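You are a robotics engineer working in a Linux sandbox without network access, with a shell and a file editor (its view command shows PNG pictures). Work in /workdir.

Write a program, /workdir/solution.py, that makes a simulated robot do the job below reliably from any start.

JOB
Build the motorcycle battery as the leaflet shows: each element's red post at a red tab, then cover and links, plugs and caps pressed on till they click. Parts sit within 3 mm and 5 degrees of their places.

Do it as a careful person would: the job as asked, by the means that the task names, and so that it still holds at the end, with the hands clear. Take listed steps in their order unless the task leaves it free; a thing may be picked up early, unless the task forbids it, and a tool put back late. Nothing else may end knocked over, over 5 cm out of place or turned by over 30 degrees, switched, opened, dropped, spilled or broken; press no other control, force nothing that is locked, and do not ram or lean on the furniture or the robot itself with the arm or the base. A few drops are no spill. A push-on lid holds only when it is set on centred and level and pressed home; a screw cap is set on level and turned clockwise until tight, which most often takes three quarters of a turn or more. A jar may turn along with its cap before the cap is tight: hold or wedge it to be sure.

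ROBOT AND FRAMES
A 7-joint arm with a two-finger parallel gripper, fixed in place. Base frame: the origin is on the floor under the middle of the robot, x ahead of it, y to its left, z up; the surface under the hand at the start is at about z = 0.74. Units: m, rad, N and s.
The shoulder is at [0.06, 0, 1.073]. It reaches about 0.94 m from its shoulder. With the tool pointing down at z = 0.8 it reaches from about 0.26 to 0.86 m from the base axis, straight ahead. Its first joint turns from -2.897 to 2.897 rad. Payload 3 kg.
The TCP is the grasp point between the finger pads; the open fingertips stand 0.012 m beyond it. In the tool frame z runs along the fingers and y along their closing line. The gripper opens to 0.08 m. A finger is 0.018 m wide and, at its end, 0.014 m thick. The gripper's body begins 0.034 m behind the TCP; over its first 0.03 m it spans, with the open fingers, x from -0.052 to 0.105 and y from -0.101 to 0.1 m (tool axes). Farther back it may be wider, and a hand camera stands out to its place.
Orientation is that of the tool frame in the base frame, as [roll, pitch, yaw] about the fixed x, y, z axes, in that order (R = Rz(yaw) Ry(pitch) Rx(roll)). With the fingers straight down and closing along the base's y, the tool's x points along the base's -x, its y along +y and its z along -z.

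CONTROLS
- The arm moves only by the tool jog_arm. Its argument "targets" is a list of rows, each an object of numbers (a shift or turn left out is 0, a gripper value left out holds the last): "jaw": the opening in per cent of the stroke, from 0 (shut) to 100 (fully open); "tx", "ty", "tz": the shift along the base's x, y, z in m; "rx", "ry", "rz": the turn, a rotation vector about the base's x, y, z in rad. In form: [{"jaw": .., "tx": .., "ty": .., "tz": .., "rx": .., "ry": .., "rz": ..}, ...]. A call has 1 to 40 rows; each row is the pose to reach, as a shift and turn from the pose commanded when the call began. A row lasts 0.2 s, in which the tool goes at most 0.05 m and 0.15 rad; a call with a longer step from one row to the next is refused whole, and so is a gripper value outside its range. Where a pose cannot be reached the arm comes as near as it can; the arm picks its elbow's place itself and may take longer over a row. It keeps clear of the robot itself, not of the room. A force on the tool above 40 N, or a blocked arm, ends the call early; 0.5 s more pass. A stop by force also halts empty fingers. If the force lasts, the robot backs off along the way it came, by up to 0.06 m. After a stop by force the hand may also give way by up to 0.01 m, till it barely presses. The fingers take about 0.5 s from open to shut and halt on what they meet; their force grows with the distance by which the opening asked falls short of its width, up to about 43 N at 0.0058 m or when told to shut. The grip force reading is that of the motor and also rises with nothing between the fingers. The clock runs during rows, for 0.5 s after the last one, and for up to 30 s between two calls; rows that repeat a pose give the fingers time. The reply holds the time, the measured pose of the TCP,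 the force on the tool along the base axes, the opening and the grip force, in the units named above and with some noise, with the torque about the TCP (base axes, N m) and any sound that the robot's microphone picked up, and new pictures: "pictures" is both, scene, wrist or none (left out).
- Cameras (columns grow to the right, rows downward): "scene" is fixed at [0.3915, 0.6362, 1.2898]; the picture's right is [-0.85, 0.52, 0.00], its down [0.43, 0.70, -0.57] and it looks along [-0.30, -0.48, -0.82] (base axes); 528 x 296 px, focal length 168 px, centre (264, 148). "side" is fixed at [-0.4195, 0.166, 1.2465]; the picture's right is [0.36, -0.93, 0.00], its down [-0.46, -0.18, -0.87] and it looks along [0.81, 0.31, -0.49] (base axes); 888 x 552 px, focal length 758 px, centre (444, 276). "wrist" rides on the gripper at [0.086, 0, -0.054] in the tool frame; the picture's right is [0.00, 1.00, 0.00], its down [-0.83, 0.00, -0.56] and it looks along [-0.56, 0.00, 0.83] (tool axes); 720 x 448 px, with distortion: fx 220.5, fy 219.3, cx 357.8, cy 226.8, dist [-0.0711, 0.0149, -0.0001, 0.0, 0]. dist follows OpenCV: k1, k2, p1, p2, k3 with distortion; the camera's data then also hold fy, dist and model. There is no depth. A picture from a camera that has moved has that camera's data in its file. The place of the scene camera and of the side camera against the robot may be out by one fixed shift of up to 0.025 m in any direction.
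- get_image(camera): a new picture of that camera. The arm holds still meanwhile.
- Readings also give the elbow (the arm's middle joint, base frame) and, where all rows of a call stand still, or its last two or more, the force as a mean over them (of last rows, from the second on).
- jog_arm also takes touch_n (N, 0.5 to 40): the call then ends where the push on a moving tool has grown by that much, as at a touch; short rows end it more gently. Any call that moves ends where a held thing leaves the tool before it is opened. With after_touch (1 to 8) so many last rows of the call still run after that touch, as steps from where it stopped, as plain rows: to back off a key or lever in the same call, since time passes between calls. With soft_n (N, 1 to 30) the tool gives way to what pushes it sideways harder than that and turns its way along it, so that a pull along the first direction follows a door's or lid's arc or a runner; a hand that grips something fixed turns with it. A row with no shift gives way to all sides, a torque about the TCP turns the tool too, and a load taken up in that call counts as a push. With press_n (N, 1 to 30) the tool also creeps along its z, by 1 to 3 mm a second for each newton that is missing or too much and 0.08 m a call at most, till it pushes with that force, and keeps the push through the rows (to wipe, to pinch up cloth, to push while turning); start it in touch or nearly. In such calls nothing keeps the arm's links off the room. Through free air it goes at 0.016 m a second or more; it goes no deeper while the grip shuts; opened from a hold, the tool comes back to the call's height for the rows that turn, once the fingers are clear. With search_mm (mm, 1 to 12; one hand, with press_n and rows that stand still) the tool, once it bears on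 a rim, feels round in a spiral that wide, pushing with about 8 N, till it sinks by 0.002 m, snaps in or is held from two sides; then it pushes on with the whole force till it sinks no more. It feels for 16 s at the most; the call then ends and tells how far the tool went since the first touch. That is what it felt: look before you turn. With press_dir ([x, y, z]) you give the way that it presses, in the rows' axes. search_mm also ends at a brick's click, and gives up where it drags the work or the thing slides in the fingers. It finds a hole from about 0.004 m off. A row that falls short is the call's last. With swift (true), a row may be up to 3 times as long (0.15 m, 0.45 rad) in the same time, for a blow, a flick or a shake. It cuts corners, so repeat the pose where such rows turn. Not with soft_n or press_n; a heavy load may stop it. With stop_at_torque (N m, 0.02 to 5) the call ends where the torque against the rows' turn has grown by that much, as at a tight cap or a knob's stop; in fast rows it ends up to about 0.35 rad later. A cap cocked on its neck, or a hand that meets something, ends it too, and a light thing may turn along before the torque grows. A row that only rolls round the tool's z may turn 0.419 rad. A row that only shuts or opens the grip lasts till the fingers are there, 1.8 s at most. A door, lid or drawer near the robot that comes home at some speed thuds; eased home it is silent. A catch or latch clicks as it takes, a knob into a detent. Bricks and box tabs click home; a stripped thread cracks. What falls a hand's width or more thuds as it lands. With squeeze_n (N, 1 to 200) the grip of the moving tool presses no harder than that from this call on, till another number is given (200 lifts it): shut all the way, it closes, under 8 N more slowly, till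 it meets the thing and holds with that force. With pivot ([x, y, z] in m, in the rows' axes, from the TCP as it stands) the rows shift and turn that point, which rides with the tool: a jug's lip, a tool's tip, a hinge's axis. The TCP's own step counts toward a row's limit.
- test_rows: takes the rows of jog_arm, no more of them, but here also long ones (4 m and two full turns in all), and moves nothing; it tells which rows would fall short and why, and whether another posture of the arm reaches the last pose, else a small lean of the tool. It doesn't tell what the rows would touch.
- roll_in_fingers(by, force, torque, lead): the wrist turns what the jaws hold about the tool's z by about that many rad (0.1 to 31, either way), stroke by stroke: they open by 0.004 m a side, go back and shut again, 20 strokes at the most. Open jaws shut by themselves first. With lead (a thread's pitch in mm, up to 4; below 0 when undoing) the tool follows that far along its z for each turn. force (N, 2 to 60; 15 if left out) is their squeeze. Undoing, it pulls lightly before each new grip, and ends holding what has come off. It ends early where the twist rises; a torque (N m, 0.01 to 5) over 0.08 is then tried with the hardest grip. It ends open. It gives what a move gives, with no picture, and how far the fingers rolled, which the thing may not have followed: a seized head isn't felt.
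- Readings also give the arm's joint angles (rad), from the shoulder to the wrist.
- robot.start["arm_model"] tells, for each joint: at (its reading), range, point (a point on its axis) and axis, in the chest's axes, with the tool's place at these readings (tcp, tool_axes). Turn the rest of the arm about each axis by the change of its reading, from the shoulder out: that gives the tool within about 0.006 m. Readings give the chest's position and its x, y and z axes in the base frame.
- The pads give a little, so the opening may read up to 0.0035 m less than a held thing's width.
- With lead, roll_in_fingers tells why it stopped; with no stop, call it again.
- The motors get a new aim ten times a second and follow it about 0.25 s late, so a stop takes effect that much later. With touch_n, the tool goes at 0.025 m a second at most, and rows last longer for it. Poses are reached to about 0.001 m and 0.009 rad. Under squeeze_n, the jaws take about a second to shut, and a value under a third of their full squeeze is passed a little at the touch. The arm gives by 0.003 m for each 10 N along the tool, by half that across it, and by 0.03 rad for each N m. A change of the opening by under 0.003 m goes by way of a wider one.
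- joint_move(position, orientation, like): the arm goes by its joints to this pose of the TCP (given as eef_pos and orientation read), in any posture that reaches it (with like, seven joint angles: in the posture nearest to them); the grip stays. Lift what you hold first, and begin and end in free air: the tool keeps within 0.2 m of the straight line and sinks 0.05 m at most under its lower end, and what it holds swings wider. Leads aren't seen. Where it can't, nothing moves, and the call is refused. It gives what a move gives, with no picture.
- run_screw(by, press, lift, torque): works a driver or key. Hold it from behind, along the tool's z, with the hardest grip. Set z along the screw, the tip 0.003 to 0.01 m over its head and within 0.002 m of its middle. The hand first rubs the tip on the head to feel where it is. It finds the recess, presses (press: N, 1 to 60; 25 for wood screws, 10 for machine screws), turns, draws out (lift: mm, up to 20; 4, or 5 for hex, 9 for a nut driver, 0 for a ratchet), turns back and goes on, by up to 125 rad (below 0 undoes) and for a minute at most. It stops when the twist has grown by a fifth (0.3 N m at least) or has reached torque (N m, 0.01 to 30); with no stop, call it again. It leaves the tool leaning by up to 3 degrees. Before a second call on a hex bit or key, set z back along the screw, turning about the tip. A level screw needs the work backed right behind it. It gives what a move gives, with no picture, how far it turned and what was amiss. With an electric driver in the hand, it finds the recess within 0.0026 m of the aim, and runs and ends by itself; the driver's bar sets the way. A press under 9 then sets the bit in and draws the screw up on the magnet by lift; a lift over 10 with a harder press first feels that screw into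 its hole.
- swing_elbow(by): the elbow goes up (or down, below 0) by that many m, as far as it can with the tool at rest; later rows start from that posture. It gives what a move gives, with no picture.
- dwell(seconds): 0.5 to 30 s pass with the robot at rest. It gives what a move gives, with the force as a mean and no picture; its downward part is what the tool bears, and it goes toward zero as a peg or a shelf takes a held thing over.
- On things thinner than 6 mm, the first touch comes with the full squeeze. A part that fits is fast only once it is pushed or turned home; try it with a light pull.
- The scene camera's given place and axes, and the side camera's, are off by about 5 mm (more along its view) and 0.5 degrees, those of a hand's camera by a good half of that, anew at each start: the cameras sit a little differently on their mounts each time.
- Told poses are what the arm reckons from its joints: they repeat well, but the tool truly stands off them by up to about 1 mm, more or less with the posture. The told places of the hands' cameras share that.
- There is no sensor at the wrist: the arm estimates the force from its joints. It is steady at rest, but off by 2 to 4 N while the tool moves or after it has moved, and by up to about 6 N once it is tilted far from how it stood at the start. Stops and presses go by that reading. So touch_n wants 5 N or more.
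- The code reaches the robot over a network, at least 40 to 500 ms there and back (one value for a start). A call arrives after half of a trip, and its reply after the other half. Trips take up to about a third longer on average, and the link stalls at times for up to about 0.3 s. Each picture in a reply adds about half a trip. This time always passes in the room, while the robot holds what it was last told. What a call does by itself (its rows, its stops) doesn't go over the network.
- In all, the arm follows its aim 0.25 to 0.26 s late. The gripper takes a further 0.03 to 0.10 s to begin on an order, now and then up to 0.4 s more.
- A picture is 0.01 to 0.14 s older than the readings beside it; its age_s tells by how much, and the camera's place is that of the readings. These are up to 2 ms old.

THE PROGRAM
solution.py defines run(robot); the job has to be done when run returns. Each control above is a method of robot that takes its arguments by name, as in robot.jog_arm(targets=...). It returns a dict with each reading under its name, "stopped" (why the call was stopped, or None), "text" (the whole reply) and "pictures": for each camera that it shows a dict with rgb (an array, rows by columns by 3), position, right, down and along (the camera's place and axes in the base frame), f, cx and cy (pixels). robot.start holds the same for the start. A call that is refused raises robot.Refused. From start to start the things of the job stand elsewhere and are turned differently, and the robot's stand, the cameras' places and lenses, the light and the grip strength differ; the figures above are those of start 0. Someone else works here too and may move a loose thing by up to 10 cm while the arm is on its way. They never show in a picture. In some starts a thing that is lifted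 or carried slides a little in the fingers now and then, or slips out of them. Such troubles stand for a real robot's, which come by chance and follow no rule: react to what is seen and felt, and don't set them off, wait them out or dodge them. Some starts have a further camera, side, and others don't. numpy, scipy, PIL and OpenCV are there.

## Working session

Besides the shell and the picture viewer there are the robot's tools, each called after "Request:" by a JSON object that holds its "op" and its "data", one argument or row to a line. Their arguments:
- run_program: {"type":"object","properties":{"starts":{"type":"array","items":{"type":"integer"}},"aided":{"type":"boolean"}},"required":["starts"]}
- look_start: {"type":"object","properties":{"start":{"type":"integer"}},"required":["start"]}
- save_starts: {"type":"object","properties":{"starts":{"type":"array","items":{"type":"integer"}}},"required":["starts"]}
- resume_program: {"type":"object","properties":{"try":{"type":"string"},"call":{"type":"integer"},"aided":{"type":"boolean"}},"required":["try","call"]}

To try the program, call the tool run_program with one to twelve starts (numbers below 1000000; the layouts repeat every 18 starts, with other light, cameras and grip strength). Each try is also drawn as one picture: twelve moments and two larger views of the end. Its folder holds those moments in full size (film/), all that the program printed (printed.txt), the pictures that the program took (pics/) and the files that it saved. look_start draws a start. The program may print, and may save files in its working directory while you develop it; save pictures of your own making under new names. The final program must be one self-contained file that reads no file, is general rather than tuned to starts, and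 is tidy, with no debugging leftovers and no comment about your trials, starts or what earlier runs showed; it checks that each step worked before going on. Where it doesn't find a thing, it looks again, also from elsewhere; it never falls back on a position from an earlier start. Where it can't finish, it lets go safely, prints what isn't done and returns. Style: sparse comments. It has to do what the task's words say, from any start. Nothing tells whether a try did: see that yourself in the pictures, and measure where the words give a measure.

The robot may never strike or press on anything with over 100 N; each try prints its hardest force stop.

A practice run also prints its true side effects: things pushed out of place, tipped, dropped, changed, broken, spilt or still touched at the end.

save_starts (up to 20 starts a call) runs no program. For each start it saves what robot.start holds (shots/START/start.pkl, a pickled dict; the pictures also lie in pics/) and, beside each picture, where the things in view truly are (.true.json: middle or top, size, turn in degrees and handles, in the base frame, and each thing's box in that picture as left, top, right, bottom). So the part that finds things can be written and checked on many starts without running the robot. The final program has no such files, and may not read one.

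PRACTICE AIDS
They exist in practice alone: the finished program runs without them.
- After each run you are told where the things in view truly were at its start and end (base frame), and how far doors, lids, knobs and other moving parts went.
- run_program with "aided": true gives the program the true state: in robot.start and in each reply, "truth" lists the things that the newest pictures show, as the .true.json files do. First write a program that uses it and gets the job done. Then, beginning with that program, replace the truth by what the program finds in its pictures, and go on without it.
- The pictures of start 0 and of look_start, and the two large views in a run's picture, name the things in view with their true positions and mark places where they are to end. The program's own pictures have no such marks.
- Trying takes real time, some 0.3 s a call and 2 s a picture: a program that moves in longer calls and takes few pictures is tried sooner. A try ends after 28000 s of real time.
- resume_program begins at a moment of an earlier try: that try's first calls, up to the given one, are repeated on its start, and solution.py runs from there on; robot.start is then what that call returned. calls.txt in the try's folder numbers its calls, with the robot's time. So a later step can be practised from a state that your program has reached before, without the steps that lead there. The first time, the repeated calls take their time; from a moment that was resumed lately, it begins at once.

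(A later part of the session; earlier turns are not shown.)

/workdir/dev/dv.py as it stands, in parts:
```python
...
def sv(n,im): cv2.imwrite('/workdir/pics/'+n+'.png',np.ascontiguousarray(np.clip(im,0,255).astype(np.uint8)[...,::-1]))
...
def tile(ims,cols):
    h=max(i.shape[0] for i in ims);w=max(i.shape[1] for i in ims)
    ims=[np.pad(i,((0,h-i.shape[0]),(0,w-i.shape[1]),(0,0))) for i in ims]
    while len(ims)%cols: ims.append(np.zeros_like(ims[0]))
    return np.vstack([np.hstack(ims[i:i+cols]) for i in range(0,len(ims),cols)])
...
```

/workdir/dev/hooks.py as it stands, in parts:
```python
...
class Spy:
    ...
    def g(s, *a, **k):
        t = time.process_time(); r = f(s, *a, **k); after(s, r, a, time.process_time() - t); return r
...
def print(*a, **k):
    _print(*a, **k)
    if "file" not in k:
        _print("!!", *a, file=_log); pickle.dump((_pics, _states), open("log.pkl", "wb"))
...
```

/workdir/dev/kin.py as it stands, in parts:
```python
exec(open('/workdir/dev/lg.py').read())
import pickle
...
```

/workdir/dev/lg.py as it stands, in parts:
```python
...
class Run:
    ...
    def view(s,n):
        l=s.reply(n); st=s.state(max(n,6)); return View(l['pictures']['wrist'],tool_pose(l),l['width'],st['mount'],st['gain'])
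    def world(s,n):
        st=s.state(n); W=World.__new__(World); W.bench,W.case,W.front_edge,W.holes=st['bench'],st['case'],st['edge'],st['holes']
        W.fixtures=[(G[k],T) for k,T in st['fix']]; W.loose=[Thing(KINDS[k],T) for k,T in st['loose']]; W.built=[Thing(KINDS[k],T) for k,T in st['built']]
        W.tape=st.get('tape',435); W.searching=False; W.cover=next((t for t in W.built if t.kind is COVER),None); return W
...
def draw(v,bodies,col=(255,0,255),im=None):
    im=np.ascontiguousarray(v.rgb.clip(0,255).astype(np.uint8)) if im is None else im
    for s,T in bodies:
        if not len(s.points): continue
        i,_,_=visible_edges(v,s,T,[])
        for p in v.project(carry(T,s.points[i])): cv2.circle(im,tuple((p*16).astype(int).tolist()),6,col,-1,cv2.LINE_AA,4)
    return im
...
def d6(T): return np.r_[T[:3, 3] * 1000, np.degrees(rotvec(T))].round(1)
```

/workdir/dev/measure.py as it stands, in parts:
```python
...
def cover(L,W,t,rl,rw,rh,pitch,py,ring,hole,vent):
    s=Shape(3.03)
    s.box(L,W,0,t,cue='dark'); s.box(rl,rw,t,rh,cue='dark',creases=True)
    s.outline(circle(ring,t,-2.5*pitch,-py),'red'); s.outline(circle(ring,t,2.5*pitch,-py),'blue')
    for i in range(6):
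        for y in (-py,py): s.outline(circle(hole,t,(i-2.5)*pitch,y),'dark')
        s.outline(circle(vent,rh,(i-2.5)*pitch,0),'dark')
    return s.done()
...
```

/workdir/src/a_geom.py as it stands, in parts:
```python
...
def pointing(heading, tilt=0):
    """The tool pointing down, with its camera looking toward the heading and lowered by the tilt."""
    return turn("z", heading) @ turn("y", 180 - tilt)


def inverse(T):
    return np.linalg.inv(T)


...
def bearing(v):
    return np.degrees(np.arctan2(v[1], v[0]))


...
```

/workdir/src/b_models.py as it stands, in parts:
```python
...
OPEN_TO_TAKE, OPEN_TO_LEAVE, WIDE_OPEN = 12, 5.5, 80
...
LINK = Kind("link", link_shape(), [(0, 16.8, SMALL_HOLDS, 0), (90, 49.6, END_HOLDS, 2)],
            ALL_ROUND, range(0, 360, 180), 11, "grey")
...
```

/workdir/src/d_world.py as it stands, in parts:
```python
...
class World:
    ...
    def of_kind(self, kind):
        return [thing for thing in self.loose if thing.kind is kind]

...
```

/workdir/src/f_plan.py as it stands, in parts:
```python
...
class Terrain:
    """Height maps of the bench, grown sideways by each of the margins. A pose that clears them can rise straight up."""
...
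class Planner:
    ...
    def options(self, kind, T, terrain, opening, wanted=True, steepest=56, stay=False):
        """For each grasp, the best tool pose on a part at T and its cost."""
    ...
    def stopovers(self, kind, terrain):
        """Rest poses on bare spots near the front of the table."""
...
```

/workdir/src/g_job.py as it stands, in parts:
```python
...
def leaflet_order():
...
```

Request:
{"op": "run_program", "data": {
  "starts": [4,6,8,11,12,14,13,16]
}}

```text
start 4: the program ran to its end; ended at 684 s after 340 calls; force stops 0; side effects: none; picture: runs/013_start4/film.png
truly, at the start (base frame, m): cell element middle [0.375, 0.46, 0.801], turned -45.0 degrees; cell element middle [0.424, 0.41, 0.801], turned -45.0 degrees; cell element middle [0.474, 0.361, 0.801], turned -45.0 degrees; cell element middle [0.467, 0.552, 0.801], turned -45.0 degrees; cell element middle [0.516, 0.502, 0.801], turned -45.0 degrees; cell element middle [0.566, 0.453, 0.801], turned -45.0 degrees; motorcycle battery cover middle [0.919, 0.135, 0.753], turned -45.0 degrees; cell link middle [0.749, 0.111, 0.751], turned -12.0 degrees; cell link middle [0.802, 0.09, 0.751], turned 45.0 degrees; cell link middle [0.826, 0.033, 0.751], turned 45.0 degrees; cell link middle [0.868, -0.054, 0.751], turned 32.0 degrees; cell link middle [0.916, -0.086, 0.751], turned -66.0 degrees; push-in vent plug middle [0.6, 0.193, 0.753], turned 17.0 degrees; push-in vent plug middle [0.558, 0.113, 0.753], turned 172.0 degrees; push-in vent plug middle [0.645, 0.104, 0.758], turned -45.0 degrees; push-in vent plug middle [0.677, 0.073, 0.758], turned -45.0 degrees
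truly, at the end (base frame, m): cell element middle [0.703, 0.238, 0.808], turned -45.0 degrees; cell element middle [0.657, 0.284, 0.808], turned -45.0 degrees; cell element middle [0.727, 0.214, 0.808], turned 134.0 degrees; cell element middle [0.61, 0.331, 0.808], turned -45.0 degrees; cell element middle [0.633, 0.308, 0.808], turned 135.0 degrees; cell element middle [0.68, 0.26, 0.808], turned 135.0 degrees; motorcycle battery cover middle [0.669, 0.272, 0.852], turned -45.0 degrees; cell link middle [0.697, 0.096, 0.751], turned -31.0 degrees; cell link middle [0.64, 0.338, 0.865], turned 135.0 degrees; cell link middle [0.687, 0.29, 0.865], turned 135.0 degrees; cell link middle [0.734, 0.244, 0.865], turned 135.0 degrees; cell link middle [0.916, -0.086, 0.751], turned -66.0 degrees; push-in vent plug middle [0.6, 0.193, 0.753], turned 17.0 degrees; push-in vent plug middle [0.558, 0.113, 0.753], turned 172.0 degrees; push-in vent plug middle [0.645, 0.104, 0.758], turned -45.0 degrees; push-in vent plug middle [0.677, 0.073, 0.758], turned -45.0 degrees
cover: the cover could not be got into a good grip
cover: the cover could not be got into a good grip
link 2-3: no way was found to bring the link to its place
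link 2-3: no way was found to bring the link to its place
link 2-3: no way was found to bring the link to its place
link 2-3: no way was found to bring the link to its place
link 2-3: no way was found to bring the link to its place
link 2-3: no way was found to bring the link to its place
link 2-3: no way was found to bring the link to its place
stopped: link 2-3 could not be set in
not done: link 2-3, link 4-5, red cap, blue cap, plug 1, plug 6, plug 2, plug 3, plug 4, plug 5
calls 340 real 738 s cpu 117 mem 596

start 6: the program ran to its end; ended at 296 s after 140 calls; force stops 0; side effects: none; picture: runs/013_start6/film.png
truly, at the start (base frame, m): cell element middle [-0.01, 0.49, 0.801], turned 0.0 degrees; cell element middle [0.06, 0.49, 0.801], turned 0.0 degrees; cell element middle [0.13, 0.49, 0.801], turned 0.0 degrees; cell element middle [-0.01, 0.62, 0.801], turned 0.0 degrees; cell element middle [0.06, 0.62, 0.801], turned 0.0 degrees; cell element middle [0.13, 0.62, 0.801], turned 0.0 degrees; motorcycle battery cover middle [0.612, 0.665, 0.753], turned -8.0 degrees; cell link middle [0.496, 0.536, 0.751], turned 95.0 degrees; cell link middle [0.552, 0.489, 0.751], turned -23.0 degrees; cell link middle [0.634, 0.54, 0.751], turned -36.0 degrees; cell link middle [0.7, 0.438, 0.751], turned 104.0 degrees; cell link middle [0.735, 0.524, 0.751], turned 54.0 degrees; push-in vent plug middle [0.291, 0.379, 0.753], turned -160.0 degrees; push-in vent plug middle [0.386, 0.398, 0.753], turned -26.0 degrees; push-in vent plug middle [0.377, 0.341, 0.753], turned -167.0 degrees; push-in vent plug middle [0.432, 0.368, 0.753], turned -135.0 degrees
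truly, at the end (base frame, m): cell element middle [0.313, 0.565, 0.808], turned 0.0 degrees; cell element middle [0.281, 0.565, 0.808], turned 180.0 degrees; cell element middle [0.346, 0.566, 0.808], turned -180.0 degrees; cell element middle [0.247, 0.566, 0.808], turned 0.0 degrees; cell element middle [0.378, 0.565, 0.808], turned 0.0 degrees; cell element middle [0.413, 0.565, 0.808], turned 180.0 degrees; motorcycle battery cover middle [0.699, 0.684, 0.753], turned -9.0 degrees; cell link middle [0.496, 0.536, 0.751], turned 95.0 degrees; cell link middle [0.552, 0.489, 0.751], turned -23.0 degrees; cell link middle [0.634, 0.54, 0.751], turned -36.0 degrees; cell link middle [0.7, 0.438, 0.751], turned 104.0 degrees; cell link middle [0.735, 0.524, 0.751], turned 54.0 degrees; push-in vent plug middle [0.291, 0.379, 0.753], turned -160.0 degrees; push-in vent plug middle [0.386, 0.398, 0.753], turned -26.0 degrees; push-in vent plug middle [0.377, 0.341, 0.753], turned -167.0 degrees; push-in vent plug middle [0.432, 0.368, 0.753], turned -135.0 degrees
cover: no way was found to bring the cover to its place
cover: no way was found to bring the cover to its place
cover: no way was found to bring the cover to its place
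cover: no way was found to bring the cover to its place
cover: no way was found to bring the cover to its place
cover: no way was found to bring the cover to its place
cover: no way was found to bring the cover to its place
stopped: cover could not be set in
not done: cover, link 1-2, link 3-4, link 5-6, link 2-3, link 4-5, red cap, blue cap, plug 1, plug 6, plug 2, plug 3, plug 4, plug 5
calls 140 real 323 s cpu 42 mem 375

start 8: the program ran to its end; ended at 1067 s after 583 calls; force stops 0; side effects: none; picture: runs/013_start8/film.png
truly, at the start (base frame, m): cell element middle [0.304, 0.389, 0.801], turned -45.0 degrees; cell element middle [0.354, 0.339, 0.801], turned -45.0 degrees; cell element middle [0.403, 0.29, 0.801], turned -45.0 degrees; cell element middle [0.396, 0.481, 0.801], turned -45.0 degrees; cell element middle [0.445, 0.431, 0.801], turned -45.0 degrees; cell element middle [0.495, 0.382, 0.801], turned -45.0 degrees; motorcycle battery cover middle [0.909, 0.125, 0.753], turned -78.0 degrees; cell link middle [0.702, 0.082, 0.751], turned -83.0 degrees; cell link middle [0.776, 0.06, 0.751], turned -27.0 degrees; cell link middle [0.741, -0.009, 0.751], turned 32.0 degrees; cell link middle [0.771, -0.156, 0.751], turned -112.0 degrees; cell link middle [0.872, -0.057, 0.751], turned 148.0 degrees; push-in vent plug middle [0.542, 0.13, 0.753], turned 32.0 degrees; push-in vent plug middle [0.474, 0.051, 0.753], turned -60.0 degrees; push-in vent plug middle [0.677, 0.034, 0.753], turned -141.0 degrees; push-in vent plug middle [0.525, -0.001, 0.753], turned 24.0 degrees
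truly, at the end (base frame, m): cell element middle [0.586, 0.215, 0.808], turned -45.0 degrees; cell element middle [0.54, 0.261, 0.808], turned -45.0 degrees; cell element middle [0.609, 0.191, 0.808], turned 135.0 degrees; cell element middle [0.633, 0.167, 0.808], turned -45.0 degrees; cell element middle [0.563, 0.237, 0.808], turned 135.0 degrees; cell element middle [0.657, 0.143, 0.808], turned 135.0 degrees; motorcycle battery cover middle [0.598, 0.201, 0.852], turned -45.0 degrees; cell link middle [0.603, 0.159, 0.865], turned -45.0 degrees; cell link middle [0.616, 0.22, 0.865], turned -45.0 degrees; cell link middle [0.663, 0.172, 0.865], turned 135.0 degrees; cell link middle [0.57, 0.266, 0.865], turned -45.0 degrees; cell link middle [0.556, 0.206, 0.865], turned 135.0 degrees; push-in vent plug middle [0.633, 0.166, 0.87], turned 148.0 degrees; push-in vent plug middle [0.54, 0.259, 0.87], turned -78.0 degrees; push-in vent plug middle [0.586, 0.213, 0.87], turned 124.0 degrees; push-in vent plug middle [0.563, 0.236, 0.87], turned 80.0 degrees
cover: the cover could not be got into a good grip
cover: the cover could not be got into a good grip
cover: the cover could not be got into a good grip
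cover: the arm stopped short: stopped in row 6: the held thing left the tool; the commanded pose is now the measured one
link 5-6: the arm stopped short: stopped in row 6: the held thing left the tool; the commanded pose is now the measured one
link 5-6: the arm stopped short: stopped in row 6: the held thing left the tool; the commanded pose is now the measured one
link 4-5: the arm stopped short: stopped in row 3: the held thing left the tool; the commanded pose is now the measured one
the battery is built
calls 583 real 1184 s cpu 132 mem 498

start 11: the program ran to its end; ended at 595 s after 295 calls; force stops 0; side effects: none; picture: runs/013_start11/film.png
truly, at the start (base frame, m): cell element middle [0.04, 0.49, 0.801], turned 0.0 degrees; cell element middle [0.11, 0.49, 0.801], turned 0.0 degrees; cell element middle [0.18, 0.49, 0.801], turned 0.0 degrees; cell element middle [0.04, 0.62, 0.801], turned 0.0 degrees; cell element middle [0.11, 0.62, 0.801], turned 0.0 degrees; cell element middle [0.18, 0.62, 0.801], turned 0.0 degrees; motorcycle battery cover middle [0.655, 0.657, 0.753], turned 6.0 degrees; cell link middle [0.548, 0.547, 0.751], turned 99.0 degrees; cell link middle [0.603, 0.547, 0.751], turned 84.0 degrees; cell link middle [0.626, 0.473, 0.751], turned 107.0 degrees; cell link middle [0.718, 0.415, 0.751], turned -112.0 degrees; cell link middle [0.794, 0.419, 0.751], turned 55.0 degrees; push-in vent plug middle [0.335, 0.437, 0.753], turned 173.0 degrees; push-in vent plug middle [0.416, 0.458, 0.753], turned -170.0 degrees; push-in vent plug middle [0.458, 0.367, 0.753], turned 102.0 degrees; push-in vent plug middle [0.536, 0.382, 0.753], turned 34.0 degrees
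truly, at the end (base frame, m): cell element middle [0.298, 0.566, 0.808], turned 1.0 degrees; cell element middle [0.429, 0.565, 0.808], turned 0.0 degrees; cell element middle [0.396, 0.565, 0.808], turned -180.0 degrees; cell element middle [0.363, 0.566, 0.808], turned 0.0 degrees; cell element middle [0.332, 0.566, 0.808], turned -180.0 degrees; cell element middle [0.463, 0.565, 0.808], turned 180.0 degrees; motorcycle battery cover middle [0.381, 0.566, 0.852], turned 0.0 degrees; cell link middle [0.381, 0.383, 0.748], turned -39.0 degrees; cell link middle [0.38, 0.592, 0.865], turned 180.0 degrees; cell link middle [0.315, 0.591, 0.865], turned 180.0 degrees; cell link middle [0.447, 0.592, 0.865], turned 0.0 degrees; cell link middle [0.348, 0.54, 0.865], turned -179.0 degrees; push-in vent plug middle [0.335, 0.437, 0.753], turned 173.0 degrees; push-in vent plug middle [0.416, 0.458, 0.753], turned -170.0 degrees; push-in vent plug middle [0.458, 0.367, 0.753], turned 102.0 degrees; push-in vent plug middle [0.536, 0.382, 0.753], turned 34.0 degrees
element 1: the arm stopped short: stopped in row 6: the held thing left the tool; the commanded pose is now the measured one
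link 4-5: the arm stopped short: stopped in row 6: the held thing left the tool; the commanded pose is now the measured one
link 4-5: no way was found to bring the link to its place
link 4-5: no way was found to bring the link to its place
link 4-5: no way was found to bring the link to its place
link 4-5: no way was found to bring the link to its place
link 4-5: no way was found to bring the link to its place
link 4-5: no way was found to bring the link to its place
stopped: link 4-5 could not be set in
not done: link 4-5, red cap, blue cap, plug 1, plug 6, plug 2, plug 3, plug 4, plug 5
calls 295 real 623 s cpu 74 mem 457

start 12: the program ran to its end; ended at 902 s after 468 calls; force stops 0; side effects: none; picture: runs/013_start12/film.png
truly, at the start (base frame, m): cell element middle [-0.01, 0.54, 0.801], turned 0.0 degrees; cell element middle [0.06, 0.54, 0.801], turned 0.0 degrees; cell element middle [0.13, 0.54, 0.801], turned 0.0 degrees; cell element middle [-0.01, 0.67, 0.801], turned 0.0 degrees; cell element middle [0.06, 0.67, 0.801], turned 0.0 degrees; cell element middle [0.13, 0.67, 0.801], turned 0.0 degrees; motorcycle battery cover middle [0.583, 0.695, 0.753], turned 1.0 degrees; cell link middle [0.483, 0.548, 0.751], turned 71.0 degrees; cell link middle [0.555, 0.55, 0.751], turned 77.0 degrees; cell link middle [0.636, 0.5, 0.751], turned 96.0 degrees; cell link middle [0.636, 0.562, 0.751], turned 161.0 degrees; cell link middle [0.701, 0.483, 0.751], turned 38.0 degrees; push-in vent plug middle [0.287, 0.504, 0.753], turned 24.0 degrees; push-in vent plug middle [0.338, 0.431, 0.753], turned -78.0 degrees; push-in vent plug middle [0.421, 0.506, 0.753], turned -168.0 degrees; push-in vent plug middle [0.438, 0.451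, 0.753], turned -60.0 degrees
truly, at the end (base frame, m): cell element middle [0.247, 0.616, 0.808], turned 0.0 degrees; cell element middle [0.379, 0.615, 0.808], turned 0.0 degrees; cell element middle [0.347, 0.615, 0.808], turned -180.0 degrees; cell element middle [0.314, 0.616, 0.808], turned 0.0 degrees; cell element middle [0.281, 0.616, 0.808], turned 180.0 degrees; cell element middle [0.413, 0.615, 0.808], turned -180.0 degrees; motorcycle battery cover middle [0.331, 0.616, 0.852], turned 0.0 degrees; cell link middle [0.363, 0.59, 0.865], turned 0.0 degrees; cell link middle [0.264, 0.642, 0.865], turned -180.0 degrees; cell link middle [0.33, 0.642, 0.865], turned -179.0 degrees; cell link middle [0.298, 0.59, 0.865], turned -180.0 degrees; cell link middle [0.396, 0.642, 0.865], turned -180.0 degrees; push-in vent plug middle [0.347, 0.616, 0.87], turned 75.0 degrees; push-in vent plug middle [0.248, 0.615, 0.87], turned -99.0 degrees; push-in vent plug middle [0.38, 0.616, 0.87], turned -98.0 degrees; push-in vent plug middle [0.314, 0.616, 0.87], turned -121.0 degrees
element 6: the arm stopped short: stopped in row 6: the held thing left the tool; the commanded pose is now the measured one
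cover: the cover could not be got into a good grip
the battery is built
calls 468 real 1026 s cpu 106 mem 471

start 14: the program ran to its end; ended at 840 s after 446 calls; force stops 0; side effects: none; picture: runs/013_start14/film.png
truly, at the start (base frame, m): cell element middle [-0.01, 0.44, 0.801], turned 0.0 degrees; cell element middle [0.06, 0.44, 0.801], turned 0.0 degrees; cell element middle [0.13, 0.44, 0.801], turned 0.0 degrees; cell element middle [-0.01, 0.57, 0.801], turned 0.0 degrees; cell element middle [0.06, 0.57, 0.801], turned 0.0 degrees; cell element middle [0.13, 0.57, 0.801], turned 0.0 degrees; motorcycle battery cover middle [0.631, 0.62, 0.753], turned -15.0 degrees; cell link middle [0.502, 0.489, 0.751], turned 91.0 degrees; cell link middle [0.554, 0.48, 0.751], turned 101.0 degrees; cell link middle [0.596, 0.411, 0.751], turned 133.0 degrees; cell link middle [0.679, 0.455, 0.751], turned 63.0 degrees; cell link middle [0.76, 0.401, 0.751], turned 88.0 degrees; push-in vent plug middle [0.265, 0.397, 0.753], turned -5.0 degrees; push-in vent plug middle [0.393, 0.329, 0.749], turned 164.0 degrees; push-in vent plug middle [0.453, 0.324, 0.753], turned 95.0 degrees; push-in vent plug middle [0.489, 0.435, 0.753], turned 59.0 degrees
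truly, at the end (base frame, m): cell element middle [0.313, 0.516, 0.808], turned 0.0 degrees; cell element middle [0.38, 0.515, 0.808], turned 0.0 degrees; cell element middle [0.346, 0.515, 0.808], turned 180.0 degrees; cell element middle [0.248, 0.516, 0.808], turned 0.0 degrees; cell element middle [0.282, 0.516, 0.808], turned -180.0 degrees; cell element middle [0.413, 0.516, 0.808], turned 180.0 degrees; motorcycle battery cover middle [0.331, 0.516, 0.852], turned 0.0 degrees; cell link middle [0.364, 0.49, 0.865], turned 180.0 degrees; cell link middle [0.265, 0.542, 0.865], turned 180.0 degrees; cell link middle [0.331, 0.542, 0.865], turned 180.0 degrees; cell link middle [0.397, 0.542, 0.865], turned -180.0 degrees; cell link middle [0.298, 0.49, 0.865], turned 180.0 degrees; push-in vent plug middle [0.348, 0.516, 0.87], turned 35.0 degrees; push-in vent plug middle [0.381, 0.516, 0.87], turned -13.0 degrees; push-in vent plug middle [0.249, 0.516, 0.87], turned 84.0 degrees; push-in vent plug middle [0.315, 0.516, 0.87], turned 149.0 degrees
the battery is built
calls 446 real 980 s cpu 89 mem 487

start 13: the program ran to its end; ended at 743 s after 407 calls; force stops 0; side effects: none; picture: runs/013_start13/film.png
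truly, at the start (base frame, m): cell element middle [0.304, 0.389, 0.801], turned -45.0 degrees; cell element middle [0.353, 0.339, 0.801], turned -45.0 degrees; cell element middle [0.403, 0.29, 0.801], turned -45.0 degrees; cell element middle [0.396, 0.481, 0.801], turned -45.0 degrees; cell element middle [0.445, 0.431, 0.801], turned -45.0 degrees; cell element middle [0.495, 0.382, 0.801], turned -45.0 degrees; motorcycle battery cover middle [0.885, 0.05, 0.753], turned -59.0 degrees; cell link middle [0.681, 0.04, 0.751], turned -39.0 degrees; cell link middle [0.746, 0.008, 0.751], turned 48.0 degrees; cell link middle [0.754, 0.153, 0.751], turned 83.0 degrees; cell link middle [0.797, -0.062, 0.751], turned 150.0 degrees; cell link middle [0.722, -0.177, 0.751], turned -22.0 degrees; push-in vent plug middle [0.422, 0.081, 0.753], turned 178.0 degrees; push-in vent plug middle [0.508, 0.021, 0.753], turned 31.0 degrees; push-in vent plug middle [0.481, 0.055, 0.753], turned -43.0 degrees; push-in vent plug middle [0.571, -0.017, 0.749], turned -47.0 degrees
truly, at the end (base frame, m): cell element middle [0.539, 0.261, 0.808], turned -45.0 degrees; cell element middle [0.633, 0.168, 0.808], turned -45.0 degrees; cell element middle [0.609, 0.19, 0.808], turned 135.0 degrees; cell element middle [0.586, 0.214, 0.808], turned -45.0 degrees; cell element middle [0.563, 0.237, 0.808], turned 135.0 degrees; cell element middle [0.656, 0.144, 0.808], turned 135.0 degrees; motorcycle battery cover middle [0.597, 0.201, 0.852], turned -45.0 degrees; cell link middle [0.569, 0.266, 0.865], turned -45.0 degrees; cell link middle [0.616, 0.22, 0.865], turned 135.0 degrees; cell link middle [0.603, 0.16, 0.865], turned -45.0 degrees; cell link middle [0.662, 0.174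, 0.865], turned 135.0 degrees; cell link middle [0.556, 0.206, 0.865], turned 135.0 degrees; push-in vent plug middle [0.609, 0.19, 0.87], turned -106.0 degrees; push-in vent plug middle [0.562, 0.236, 0.87], turned 26.0 degrees; push-in vent plug middle [0.586, 0.213, 0.87], turned -118.0 degrees; push-in vent plug middle [0.632, 0.166, 0.87], turned 45.0 degrees
the battery is built
calls 407 real 854 s cpu 74 mem 413

start 16: the program ran to its end; ended at 274 s after 148 calls; force stops 0; side effects: none; picture: runs/013_start16/film.png
truly, at the start (base frame, m): cell element middle [0.269, 0.636, 0.801], turned -45.0 degrees; cell element middle [0.318, 0.587, 0.801], turned -45.0 degrees; cell element middle [0.368, 0.537, 0.801], turned -45.0 degrees; cell element middle [0.361, 0.728, 0.801], turned -45.0 degrees; cell element middle [0.41, 0.679, 0.801], turned -45.0 degrees; cell element middle [0.46, 0.629, 0.801], turned -45.0 degrees; motorcycle battery cover middle [0.884, 0.288, 0.753], turned -22.0 degrees; cell link middle [0.638, 0.278, 0.751], turned -142.0 degrees; cell link middle [0.72, 0.352, 0.751], turned -38.0 degrees; cell link middle [0.708, 0.23, 0.751], turned 65.0 degrees; cell link middle [0.771, 0.168, 0.751], turned -81.0 degrees; cell link middle [0.816, 0.065, 0.751], turned 21.0 degrees; push-in vent plug middle [0.393, 0.363, 0.753], turned 48.0 degrees; push-in vent plug middle [0.535, 0.324, 0.753], turned -28.0 degrees; push-in vent plug middle [0.679, 0.334, 0.753], turned 12.0 degrees; push-in vent plug middle [0.554, 0.19, 0.753], turned 7.0 degrees
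truly, at the end (base frame, m): cell element middle [0.55, 0.462, 0.808], turned -45.0 degrees; cell element middle [0.504, 0.508, 0.808], turned -45.0 degrees; cell element middle [0.597, 0.416, 0.808], turned -45.0 degrees; cell element middle [0.574, 0.436, 0.808], turned 135.0 degrees; cell element middle [0.527, 0.484, 0.808], turned 136.0 degrees; cell element middle [0.49, 0.599, 0.773], turned 135.0 degrees; motorcycle battery cover middle [0.884, 0.288, 0.753], turned -22.0 degrees; cell link middle [0.638, 0.278, 0.751], turned -142.0 degrees; cell link middle [0.72, 0.352, 0.751], turned -38.0 degrees; cell link middle [0.708, 0.23, 0.751], turned 65.0 degrees; cell link middle [0.771, 0.168, 0.751], turned -81.0 degrees; cell link middle [0.816, 0.065, 0.751], turned 21.0 degrees; push-in vent plug middle [0.393, 0.363, 0.753], turned 48.0 degrees; push-in vent plug middle [0.535, 0.324, 0.753], turned -28.0 degrees; push-in vent plug middle [0.679, 0.334, 0.753], turned 12.0 degrees; push-in vent plug middle [0.554, 0.19, 0.753], turned 7.0 degrees
element 2: the arm stopped short: stopped in row 6: the held thing left the tool; the commanded pose is now the measured one
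element 4: the arm stopped short: stopped in row 11: the held thing left the tool; the commanded pose is now the measured one
element 4: the arm stopped short: stopped in row 5: the held thing left the tool; the commanded pose is now the measured one
element 6: no way was found to bring the element to its place
element 6: no way was found to bring the element to its place
element 6: no way was found to bring the element to its place
element 6: no way was found to bring the element to its place
element 6: no way was found to bring the element to its place
element 6: no way was found to bring the element to its place
element 6: no way was found to bring the element to its place
stopped: element 6 could not be set in
not done: element 6, cover, link 1-2, link 3-4, link 5-6, link 2-3, link 4-5, red cap, blue cap, plug 1, plug 6, plug 2, plug 3, plug 4, plug 5
calls 148 real 318 s cpu 48 mem 375
```

```bash
cd /workdir && for s in 8 11 12 16; do echo "== $s"; grep -B3 -A1 "!!.*left the tool" runs/013_start$s/trace.txt | grep -v '!!' | cut -c1-150 | sed 's/stopped in row/row/; s/: the held thing left the tool.*measured one/ LEFT/' ; done
```

```text
== 8
310 t594/619 6 {'touch_n': 9} [189.8 137.1  27.5] h-200 t-0 w34.3 F [-0.7 -0.1  0. ]  
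311 t595/620 3  [189.8 137.3  27.5] h-200 t-0 w21.9 F [-0.9 -0.6  1.3]  
312 t598/623 6  [190.  137.9 173.2] h-200 t-0 w0.0 F [ 0.2 -0.2  0.4] row 6: the held thing left the tool; the commanded pose is now the me
314 t602/627 16 {'pictures': 'wrist'} [190.4  77.9 134.7] h-270 t5 w79.9 F [-0.6 -1.6  0.6]  
--
367 t696/733 6 {'touch_n': 9} [249.4 -49.   25.2] h78 t0 w28.4 F [0.6 0.7 0.4]  
368 t698/735 3  [249.4 -49.   25.1] h78 t0 w16.7 F [0.3 0.8 0.6]  
369 t700/737 6  [249.5 -49.1 170.2] h78 t0 w0.0 F [-0.8 -1.4 -0.7] row 6: the held thing left the tool; the commanded pose is now the measu
371 t704/740 13 {'pictures': 'wrist'} [245.9 -34.7 146.2] h-255 t-25 w79.4 F [ 0.1 -0.4  1.4]  
--
380 t716/751 6 {'touch_n': 9} [249.2 -49.3  24. ] h77 t-0 w28.6 F [-0.4 -0.9  1.9]  
381 t717/752 3  [249.2 -49.1  24.3] h77 t-0 w16.7 F [ 0.  -0.6  2.2]  
382 t720/754 6  [248.7 -50.1 169.7] h77 t-0 w0.0 F [ 0.1 -2.  -0.5] row 6: the held thing left the tool; the commanded pose is now the meas
384 t723/758 13 {'pictures': 'wrist'} [244.4 -35.5 146.3] h-255 t-25 w79.9 F [ 0.7 -0.2  0.8]  
--
422 t790/834 3  [164.5 -16.6  17.2] h-218 t15 w17.0 F [ 0.2 -0.3  1.5]  
423 t792/837 4  [164.2 -16.9  86.4] h-218 t15 w3.0 F [-0.5  0.2  0.1]  
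424 t793/839 20 {'pictures': 'wrist'} [171.7 -23.5  85.5] h-222 t14 w0.0 F [-1.1 -2.   0.5] row 3: the held thing left the tool; the comman
426 t795/840 4  [171.1 -23.3 146.8] h-221 t14 w0.0 F [-0.2  1.2 -2. ]  
== 11
27 t67/80 6 {'touch_n': 9} [-340.6   55.   111.8] h-180 t-0 w73.1 F [0.1 0.3 1. ]  
28 t68/81 3  [-340.7   54.4  111.9] h-180 t0 w60.6 F [ 0.  -0.3  1.1]  
29 t70/83 6  [-341.5   54.4  236.4] h-180 t-0 w0.0 F [-0.2 -1.   0.9] row 6: the held thing left the tool; the commanded pose is now the me
31 t76/87 21 {'pictures': 'wrist'} [-342.8   73.7  202.3] h-270 t-25 w79.5 F [0.3 0.8 0.4]  
--
281 t571/590 6 {'touch_n': 9} [ -21.2 -201.    24.5] h-217 t-0 w29.0 F [-2.   0.4 -0.1]  
282 t573/591 3  [ -21.1 -200.9   24.6] h-217 t0 w16.5 F [-1.7  0.6 -0.1]  
283 t575/592 6  [ -20.7 -201.1  171.4] h-217 t-0 w0.0 F [0.  0.8 1.2] row 6: the held thing left the tool; the commanded pose is now the me
285 t579/597 16 {'pictures': 'wrist'} [ -21.6 -182.   142.4] h-270 t-25 w80.0 F [-0.4 -0.3  0.3]  
== 12
114 t231/247 6 {'touch_n': 9} [-200.6   53.5  112.4] h-180 t0 w72.8 F [-1.3 -0.5  0.8]  
115 t233/248 3  [-200.6   53.5  112.5] h-180 t0 w60.8 F [-0.8 -1.2  1.1]  
116 t235/250 6  [-201.    53.3  242.9] h-181 t1 w0.0 F [-2.4  0.8  0.6] row 6: the held thing left the tool; the commanded pose is now the 
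118 t240/255 20 {'pictures': 'wrist'} [-202.1   47.8  203.4] h90 t-15 w80.0 F [-3.5  0.7 -0.1]  
== 16
76 t140/166 6 {'touch_n': 9} [-199.6   55.5  112.5] h-181 t-0 w72.8 F [-0.5  0.2  2.7]  
77 t142/167 3  [-199.5   55.4  112.2] h-181 t-0 w60.8 F [-0.5  0.2  2.3]  
78 t145/170 6  [-200.4   55.9  241.8] h-181 t-0 w0.0 F [-1.4  1.2  1.8] row 6: the held thing left the tool; the commanded pose is now the 
80 t150/174 19 {'pictures': 'wrist'} [-200.4   24.6  199.2] h-270 t-5 w79.9 F [-0.5  0.1  1.2]  
--
106 t198/226 3  [-339.7   55.4  112.1] h-180 t0 w60.8 F [1.  2.8 1.7]  
107 t200/229 6  [-339.9   55.6  242.3] h-180 t0 w60.8 F [ 0.5  1.7 -3.6]  
108 t203/231 22  [-197.2   36.5  242.3] h-244 t-0 w0.0 F [0.1 1.8 1.9] row 11: the held thing left the tool; the commanded pose is now the 
110 t206/235 11 {'pictures': 'wrist'} [-198.4    4.7  198.7] h-270 t-5 w79.9 F [-0.3  2.4  2.3]  
--
117 t215/245 6 {'touch_n': 9} [-269.6   43.4  125.6] h-217 t-2 w72.9 F [ 0.2 -0.3  1.8]  
118 t217/246 3  [-269.3   43.5  125.6] h-217 t-2 w60.8 F [ 0.1 -0.3  1.7]  
119 t219/249 5  [-269.8   43.3  242.1] h-217 t-2 w0.0 F [0.6 2.4 2.2] row 5: the held thing left the tool; the commanded pose is now the me
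121 t223/252 14 {'pictures': 'wrist'} [-269.2   11.9  198.8] h90 t-5 w79.7 F [-0.4  1.5  1.8]  
```

```bash
cd /workdir && for s in 4 6; do echo "== $s"; awk '/plan cover/{f=1} f{print; n++} n>34{exit}' runs/013_start$s/trace.txt | cut -c1-170; done
```

```text
== 4
   plan cover [275.3  80.2  13. ] up1 cost26.9 pick [221.3  38.2  26.3] h90 t20 place [210.8 -61.2  26.3] h90 t20 False cpu0.7
125 t245/267 22 {'pictures': 'wrist'} [220.9  38.6 106.3] h90 t20 w79.9 F [0.5 0.3 1.2]  
   saw [0, 1, 4, 6, 1, 1] cpu0.8
   plan cover [274.9  80.7  13. ] up1 cost27.5 pick [220.8  38.7  26.3] h90 t20 place [210.5 -60.8  26.3] h90 t20 False cpu0.4
128 t248/271 6  [221.   38.4  51.5] h-270 t20 w59.7 F [1.4 1.6 1.7]  
129 t253/275 24 {'touch_n': 14} [222.5  38.9  30.1] h-270 t20 w59.7 F [ 0.3 -0.5  2.4] touch22 
130 t259/279 26  [210.9 -60.9  29.9] h-270 t20 w59.7 F [ 1.4 -0.3  0.6]  
131 t260/282 4 {'pictures': 'wrist'} [210.5 -61.   99.4] h-270 t20 w79.9 F [0.  0.2 1.5]  
   saw [0, 1, 5, 7, 1, 1] cpu1.5
   plan cover [274.6  76.4  13. ] up1 cost27.4 pick [221.2  33.6  26.3] h-269 t20 place [210.5 -65.8  26.3] h-269 t20 False cpu0.4
134 t264/287 2  [211.2 -60.6 106.8] h-270 t20 w79.9 F [ 2.3 -0.4  0.5]  
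135 t266/289 5 {'pictures': 'wrist'} [220.9  33.4 105.5] h-270 t20 w79.9 F [0.8 0.2 1.3]  
   saw [0, 1, 5, 7, 1, 1] cpu0.9
   plan cover [274.4  76.5  13. ] up1 cost27.4 pick [220.9  33.7  26.3] h-269 t20 place [210.2 -65.7  26.3] h-269 t20 False cpu0.4
138 t269/293 6  [220.8  34.3  51.7] h-269 t20 w59.7 F [ 0.7 -0.1  0.6]  
139 t274/296 24 {'touch_n': 14} [221.1  34.4  30.2] h-269 t21 w59.7 F [1.7 0.7 1.8] touch22 
140 t280/301 26  [210.6 -65.4  30.2] h-269 t21 w59.7 F [ 1.4 -0.2  0.9]  
141 t282/303 4 {'pictures': 'wrist'} [210.2 -65.4  99.8] h-269 t20 w79.9 F [-0.5  0.9  1.6]  
   saw [0, 1, 4, 6, 1, 1] cpu1.4
   plan cover [272.8  67.7  13. ] up1 cost26.9 pick [220.4  24.6  26.6] h-268 t15 place [209.3 -74.8  26.6] h-268 t15 False cpu0.4
144 t285/309 2  [210.1 -65.5 106.1] h-269 t20 w79.9 F [ 0.6 -0.3  2.2]  
145 t287/311 5 {'pictures': 'wrist'} [219.7  24.2 106.8] h-268 t15 w79.9 F [0.1 0.1 1.2]  
   saw [0, 1, 4, 6, 1, 1] cpu0.7
   plan cover [272.3  67.8  13. ] up1 cost26.9 pick [219.9  24.7  26.6] h-268 t15 place [208.8 -74.7  26.6] h-268 t15 False cpu0.5
148 t290/315 6  [220.7  24.8  51.8] h-268 t15 w59.7 F [-0.2  0.5  0.3]  
149 t295/319 24 {'touch_n': 14} [221.1  25.2  29.8] h-268 t15 w59.7 F [-0.8 -0.7  3.8] touch20 
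150 t301/322 26  [209.8 -74.2  30. ] h-268 t15 w59.7 F [-0.2  0.2  1.3]  
151 t302/324 4 {'pictures': 'wrist'} [209.6 -74.9  99.6] h-268 t15 w79.9 F [ 0.5 -2.   0.5]  
   saw [0, 1, 4, 6, 1, 1] cpu1.4
   plan cover [273.3  67.4  13. ] up1 cost26.9 pick [220.9  24.2  26.6] h-268 t15 place [209.8 -75.2  26.6] h-268 t15 False cpu0.4
154 t306/328 2  [209.6 -74.6 106.9] h-268 t15 w79.9 F [ 0.3 -1.1 -1. ]  
155 t307/331 5 {'pictures': 'wrist'} [220.8  24.9 106.5] h-268 t15 w79.9 F [ 0.1 -1.2  1.7]  
   saw [0, 1, 4, 6, 1, 1] cpu0.6
   plan cover [272.5  67.9  13. ] up1 cost26.9 pick [220.2  24.7  26.6] h-268 t15 place [209.2 -74.7  26.6] h-268 t15 False cpu0.3
158 t310/334 6  [220.4  24.2  51.4] h-268 t15 w59.7 F [ 0.5 -0.3  2.2]  
== 6
   plan cover [281.9  99.   13. ] up1 cost14.0 pick [222.7  65.8  26.6] h82 t15 place [215.9  26.4  26.6] h82 t15 False cpu0.7
120 t256/273 21 {'pictures': 'wrist'} [222.5  65.8 106.2] h82 t15 w79.7 F [-1.4  0.6 -0.3]  
   saw [0, 1, 5, 6, 1, 1] cpu0.6
   plan cover [281.9  99.2  13. ] up1 cost14.0 pick [222.7  66.1  26.6] h82 t15 place [215.9  26.6  26.6] h82 t15 False cpu0.5
123 t260/277 6  [222.7  66.5  51.7] h82 t15 w59.8 F [-1.7  0.1  0.3]  
124 t266/280 24 {'touch_n': 14} [223.3  66.3  16.8] h82 t15 w59.8 F [-2.4  0.5  1.1]  
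125 t269/282 11  [216.6  26.5  17.3] h82 t15 w59.8 F [-1.1  0.9 -1.1]  
126 t270/284 4 {'pictures': 'wrist'} [216.   27.1  87. ] h82 t15 w79.7 F [-0.9 -0.3  0.5]  
   saw [0, 1, 5, 6, 1, 1] cpu0.8
!! cover: no way was found to bring the cover to its place
128 t274/288 4  [215.6  26.9 143.3] h82 t15 w79.7 F [-1.1  0.4 -0.8]  
129 t276/290 6 {'pictures': 'wrist'} [217.5  -4.4 143. ] h90 t-5 w79.7 F [ 0.6  0.7 -0.7]  
   saw [0, 1, 5, 6, 1, 1] cpu1.1
!! cover: no way was found to bring the cover to its place
131 t279/295 3 {'pictures': 'wrist'} [217.9 -36.5 143.3] h90 t-5 w79.7 F [ 0.2 -0.3  0. ]  
   saw [0, 1, 5, 6, 1, 1] cpu0.9
!! cover: no way was found to bring the cover to its place
133 t282/298 2  [218.1 -36.  146.4] h90 t-5 w79.7 F [-0.1 -0.6 -0.3]  
134 t284/300 6 {'pictures': 'wrist'} [220.9 -42.8 146.3] h-255 t-15 w79.7 F [-0.4 -1.1  0.5]  
   saw [0, 1, 5, 6, 1, 1] cpu1.4
!! cover: no way was found to bring the cover to its place
136 t288/306 5 {'pictures': 'wrist'} [221.8 -49.4 146.9] h-270 t-15 w79.7 F [-0.5 -1.  -0.9]  
   saw [0, 1, 5, 6, 1, 1] cpu1.6
!! cover: no way was found to bring the cover to its place
138 t292/312 2 {'pictures': 'wrist'} [222.4 -55.6 146.4] h90 t-15 w79.7 F [ 0.1 -1.2 -0.3]  
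   saw [0, 1, 5, 6, 1, 1] cpu1.8
!! cover: no way was found to bring the cover to its place
140 t296/320 2 {'pictures': 'wrist'} [222.8 -62.  145.8] h90 t-15 w79.7 F [ 0.1 -1.6  0.5]  
   saw [0, 1, 5, 6, 1, 1] cpu1.8
!! cover: no way was found to bring the cover to its place
!! stopped: cover could not be set in
!! not done: cover, link 1-2, link 3-4, link 5-6, link 2-3, link 4-5, red cap, blue cap, plug 1, plug 6, plug 2, plug 3, plug 4, plug 5
!! calls 140 real 323 s cpu 42 mem 375
```

```bash
cd /workdir && cat > /tmp/v1.py <<'EOF'
exec(open('/workdir/dev/lg.py').read())
ims=[]
for name,ns in (('013_start16',(110,121,140)),('013_start11',(272,285,295)),('013_start4',(330,336,340))):
    R=Run(name)
    for n in ns:
        n=max(k for k in R.pics if k<=n); v=R.view(n); W=R.world(n)
        im=draw(v,[t.body for t in W.loose]); cv2.putText(im,f'{name[4:]} {n}',(5,20),0,.7,(255,255,0),2); ims.append(cv2.resize(im,None,fx=.75,fy=.75,interpolation=cv2.INTER_AREA))
sv('t',tile(ims,3))
EOF
python3 /tmp/v1.py; sed -n '/^10[89] /,$p' runs/013_start16/trace.txt | grep -v "^[0-9]* t" | head -30 | cut -c1-170
```

```text
!! element 4: the arm stopped short: stopped in row 11: the held thing left the tool; the commanded pose is now the measured one
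   saw [2, 1, 5, 6, 1, 1] cpu1.3
   plan element [-268.2   42.8   75.2] up1 cost0.7 pick [-268.6   43.8  125.7] h-216 t-1 place [ 16.3   0.  119.3] h0 t0 True cpu0.3
   saw [2, 1, 5, 6, 1, 1] cpu0.3
   plan element [-267.9   42.9   74.6] up1 cost0.7 pick [-269.6   43.4  125.1] h-217 t-2 place [ 16.3   0.  119.3] h0 t0 True cpu0.3
!! element 4: the arm stopped short: stopped in row 5: the held thing left the tool; the commanded pose is now the measured one
   saw [2, 1, 5, 6, 1, 1] cpu1.8
   plan element [-267.3   45.6   74.7] up1 cost0.7 pick [-268.3   46.   125.2] h-217 t-1 place [ 16.3   0.  119.3] h0 t0 True cpu0.4
   saw [2, 1, 5, 6, 1, 1] cpu0.2
   plan element [-268.3   44.8   74.3] up1 cost0.7 pick [-270.    45.3  124.8] h-217 t-2 place [ 16.3   0.  119.3] h0 t0 True cpu0.3
   grip [ 0.8  0.3 -1.6 -0.  -0.4 -0.6] sup0.76
   battery [-0.4  0.1 -0.1  0.   0.   0.1]
   aim [ 16.9  -0.2 117.3] h-1 t-0
   battery [ 0.  0. -0.  0.  0.  0.]
   SEATED element 4 sup0.81 [-1.   0.4  0.   0.   0.  -0.5]
!! element 6: no way was found to bring the element to its place
   saw [1, 1, 5, 6, 1, 1] cpu1.4
!! element 6: no way was found to bring the element to its place
   saw [1, 1, 5, 6, 1, 1] cpu1.2
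!! element 6: no way was found to bring the element to its place
   saw [1, 1, 5, 6, 1, 1] cpu1.2
!! element 6: no way was found to bring the element to its place
   saw [1, 1, 5, 6, 1, 1] cpu1.4
!! element 6: no way was found to bring the element to its place
   saw [1, 1, 5, 6, 1, 1] cpu1.5
!! element 6: no way was found to bring the element to its place
   saw [1, 1, 5, 6, 1, 1] cpu1.5
!! element 6: no way was found to bring the element to its place
!! stopped: element 6 could not be set in
!! not done: element 6, cover, link 1-2, link 3-4, link 5-6, link 2-3, link 4-5, red cap, blue cap, plug 1, plug 6, plug 2, plug 3, plug 4, plug 5
```

View /workdir/pics/t.png

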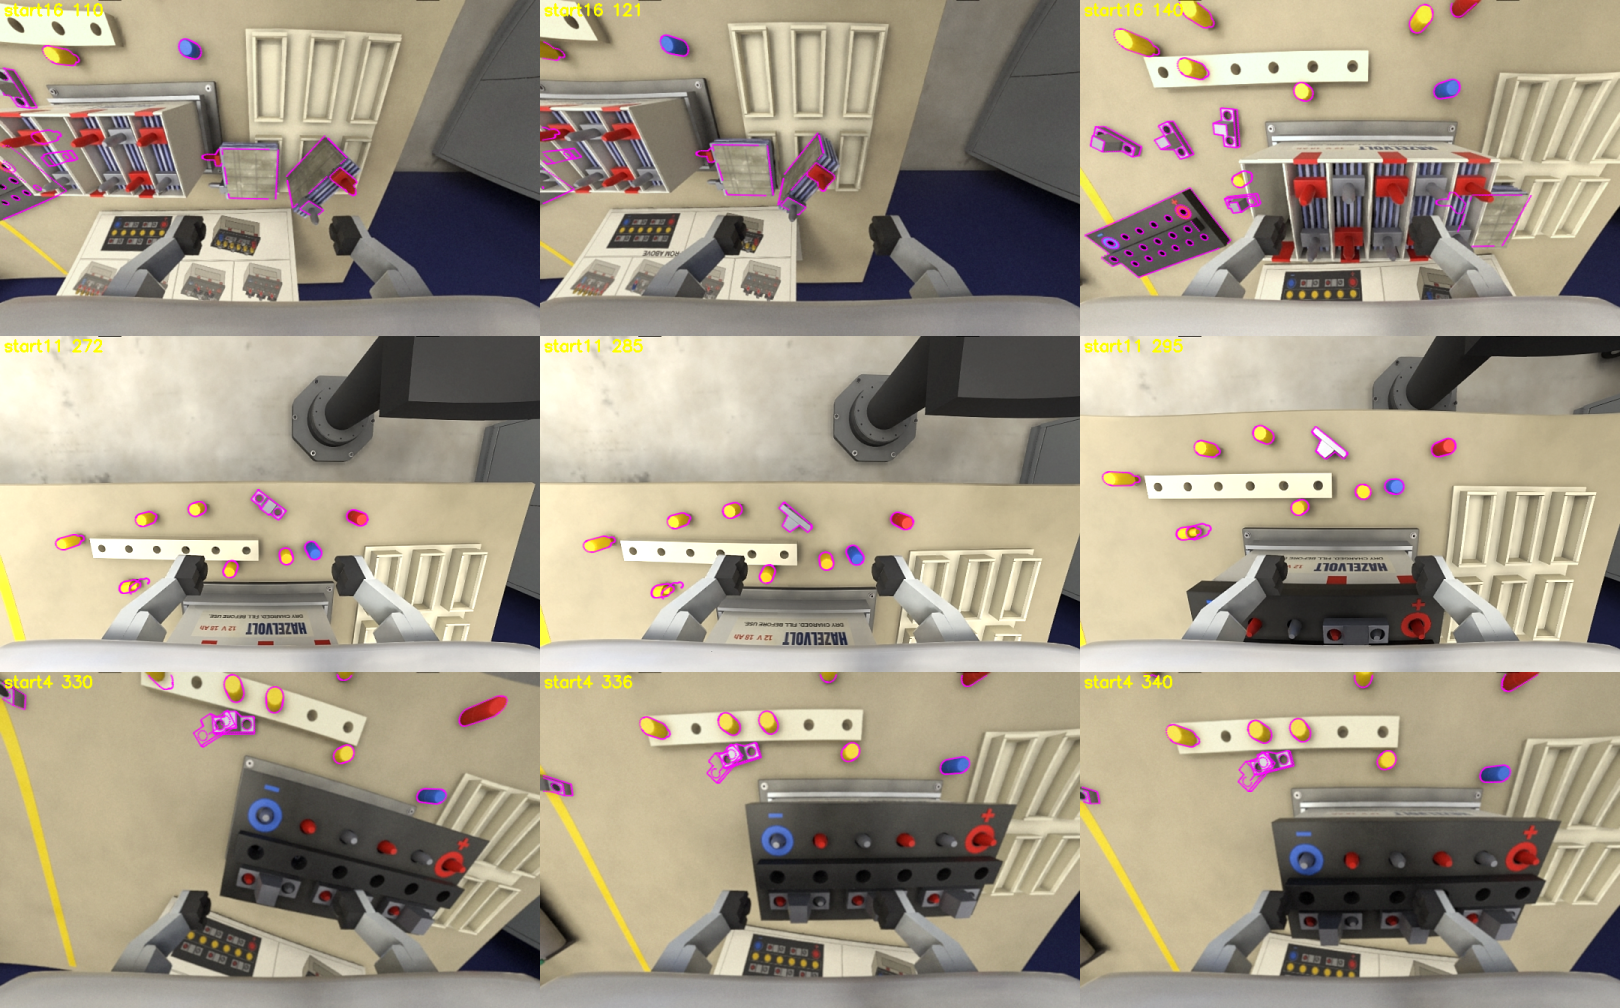

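```bash
cd /workdir && cat > dev/tp.py <<'EOF'
exec(open('/workdir/dev/lg.py').read())
class A:
    pose=pose((.4,.4,1))@pointing(90)
    def can_reach(s,*g): return True
def tp(W,T):
    L=inverse(W.bench)@T
    return "%s h%.0f t%.0f" % ((L[:3, 3] * 1000).round(0), bearing(L[:3, 1]) - 90, np.degrees(np.arcsin(-L[2, 0])))
np.set_printoptions(suppress=True,precision=1,linewidth=200)
SEATS={s.name:s for s in leaflet_order()}
def target(W,seat): return (W.cover.pose if seat.kind.cue else W.case)@seat.place
EOF
cat > /tmp/p1.py <<'EOF'
exec(open('/workdir/dev/tp.py').read())
for name,sn in (('013_start11','link 4-5'),('013_start4','link 2-3')):
    R=Run(name); W=R.world(999); P=Planner(W,A()); k=LINK; g,w,h=k.grasps
    ang=np.degrees(np.arccos(-g[:,2,2]))
    seating,_=P.options(k,target(W,SEATS[sn]),Terrain(W),OPEN_TO_LEAVE,steepest=31)
    print('seat ok',[(x,sorted(set(ang[np.isfinite(seating)&(w==x)].round()))) for x in set(w)])
    sp=P.stopovers(k,Terrain(W)); print(len(sp),sorted({tuple(d6(inverse(W.bench)@T)[:2].round()) for T in sp}))
    for t in W.of_kind(k):
        c,_=P.options(k,t.pose,Terrain(W,t),OPEN_TO_TAKE)
        print(d6(inverse(W.bench)@t.pose),[(x,sorted(set(ang[np.isfinite(c)&(w==x)].round()))) for x in set(w)])
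print([(x,sorted(set(ang[w==x].round()))) for x in set(w)])
EOF
python3 /tmp/p1.py | sed 's/np.float64//g; s/[()]//g'
```

```text
seat ok [16.8, [0.0, 5.0, 10.0, 15.0], 49.6, []]
60 [-360.0, -201.0, -300.0, -201.0, -240.0, -201.0, -80.0, -201.0, 260.0, -201.0, 300.0, -96.0, 320.0, -201.0, 320.0, -96.0, 340.0, -156.0, 340.0, -96.0, 360.0, -156.0, 360.0, -96.0, 380.0, -201.0, 380.0, -156.0, 380.0, -96.0]
[  -5.4 -191.2    8.4   37.3  104.5  104.5] [16.8, [], 49.6, [55.0, 60.0, 65.0, 70.0, 75.0, 80.0, 85.0, 90.0, 95.0, 100.0, 105.0, 110.0, 115.0, 120.0, 125.0, 130.0, 135.0, 140.0]]
seat ok [16.8, [0.0, 5.0, 10.0, 15.0], 49.6, [0.0, 5.0, 10.0, 15.0, 20.0, 25.0, 30.0]]
68 [-360.0, -201.0, -280.0, -201.0, -200.0, -201.0, -80.0, -156.0, -60.0, -156.0, -20.0, -201.0, 160.0, -201.0, 300.0, -156.0, 300.0, -96.0, 320.0, -201.0, 320.0, -156.0, 320.0, -96.0, 340.0, -156.0, 340.0, -96.0, 360.0, -156.0, 360.0, -96.0, 380.0, -156.0]
[429.5 -77.8   0.    0.    0.  159.7] [16.8, [], 49.6, [50.0]]
[168.  -95.3   0.    0.    0.   42.3] [16.8, [], 49.6, []]
[ 146.2 -105.6    0.    -0.    -0.  -168.9] [16.8, [], 49.6, []]
[16.8, [0.0, 5.0, 10.0, 15.0, 20.0, 25.0, 30.0, 35.0, 40.0, 45.0, 50.0, 55.0, 60.0, 65.0, 70.0, 75.0, 80.0, 85.0, 90.0, 95.0, 100.0, 105.0, 110.0, 115.0, 120.0, 125.0, 130.0, 135.0, 140.0, 145.0, 150.0, 155.0, 160.0, 165.0, 170.0, 175.0, 180.0], 49.6, [0.0, 5.0, 10.0, 15.0, 20.0, 25.0, 30.0, 35.0, 40.0, 45.0, 50.0, 55.0, 60.0, 65.0, 70.0, 75.0, 80.0, 85.0, 90.0, 95.0, 100.0, 105.0, 110.0, 115.0, 120.0, 125.0, 130.0, 135.0, 140.0, 145.0, 150.0, 155.0, 160.0, 165.0, 170.0, 175.0, 180.0]]
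```

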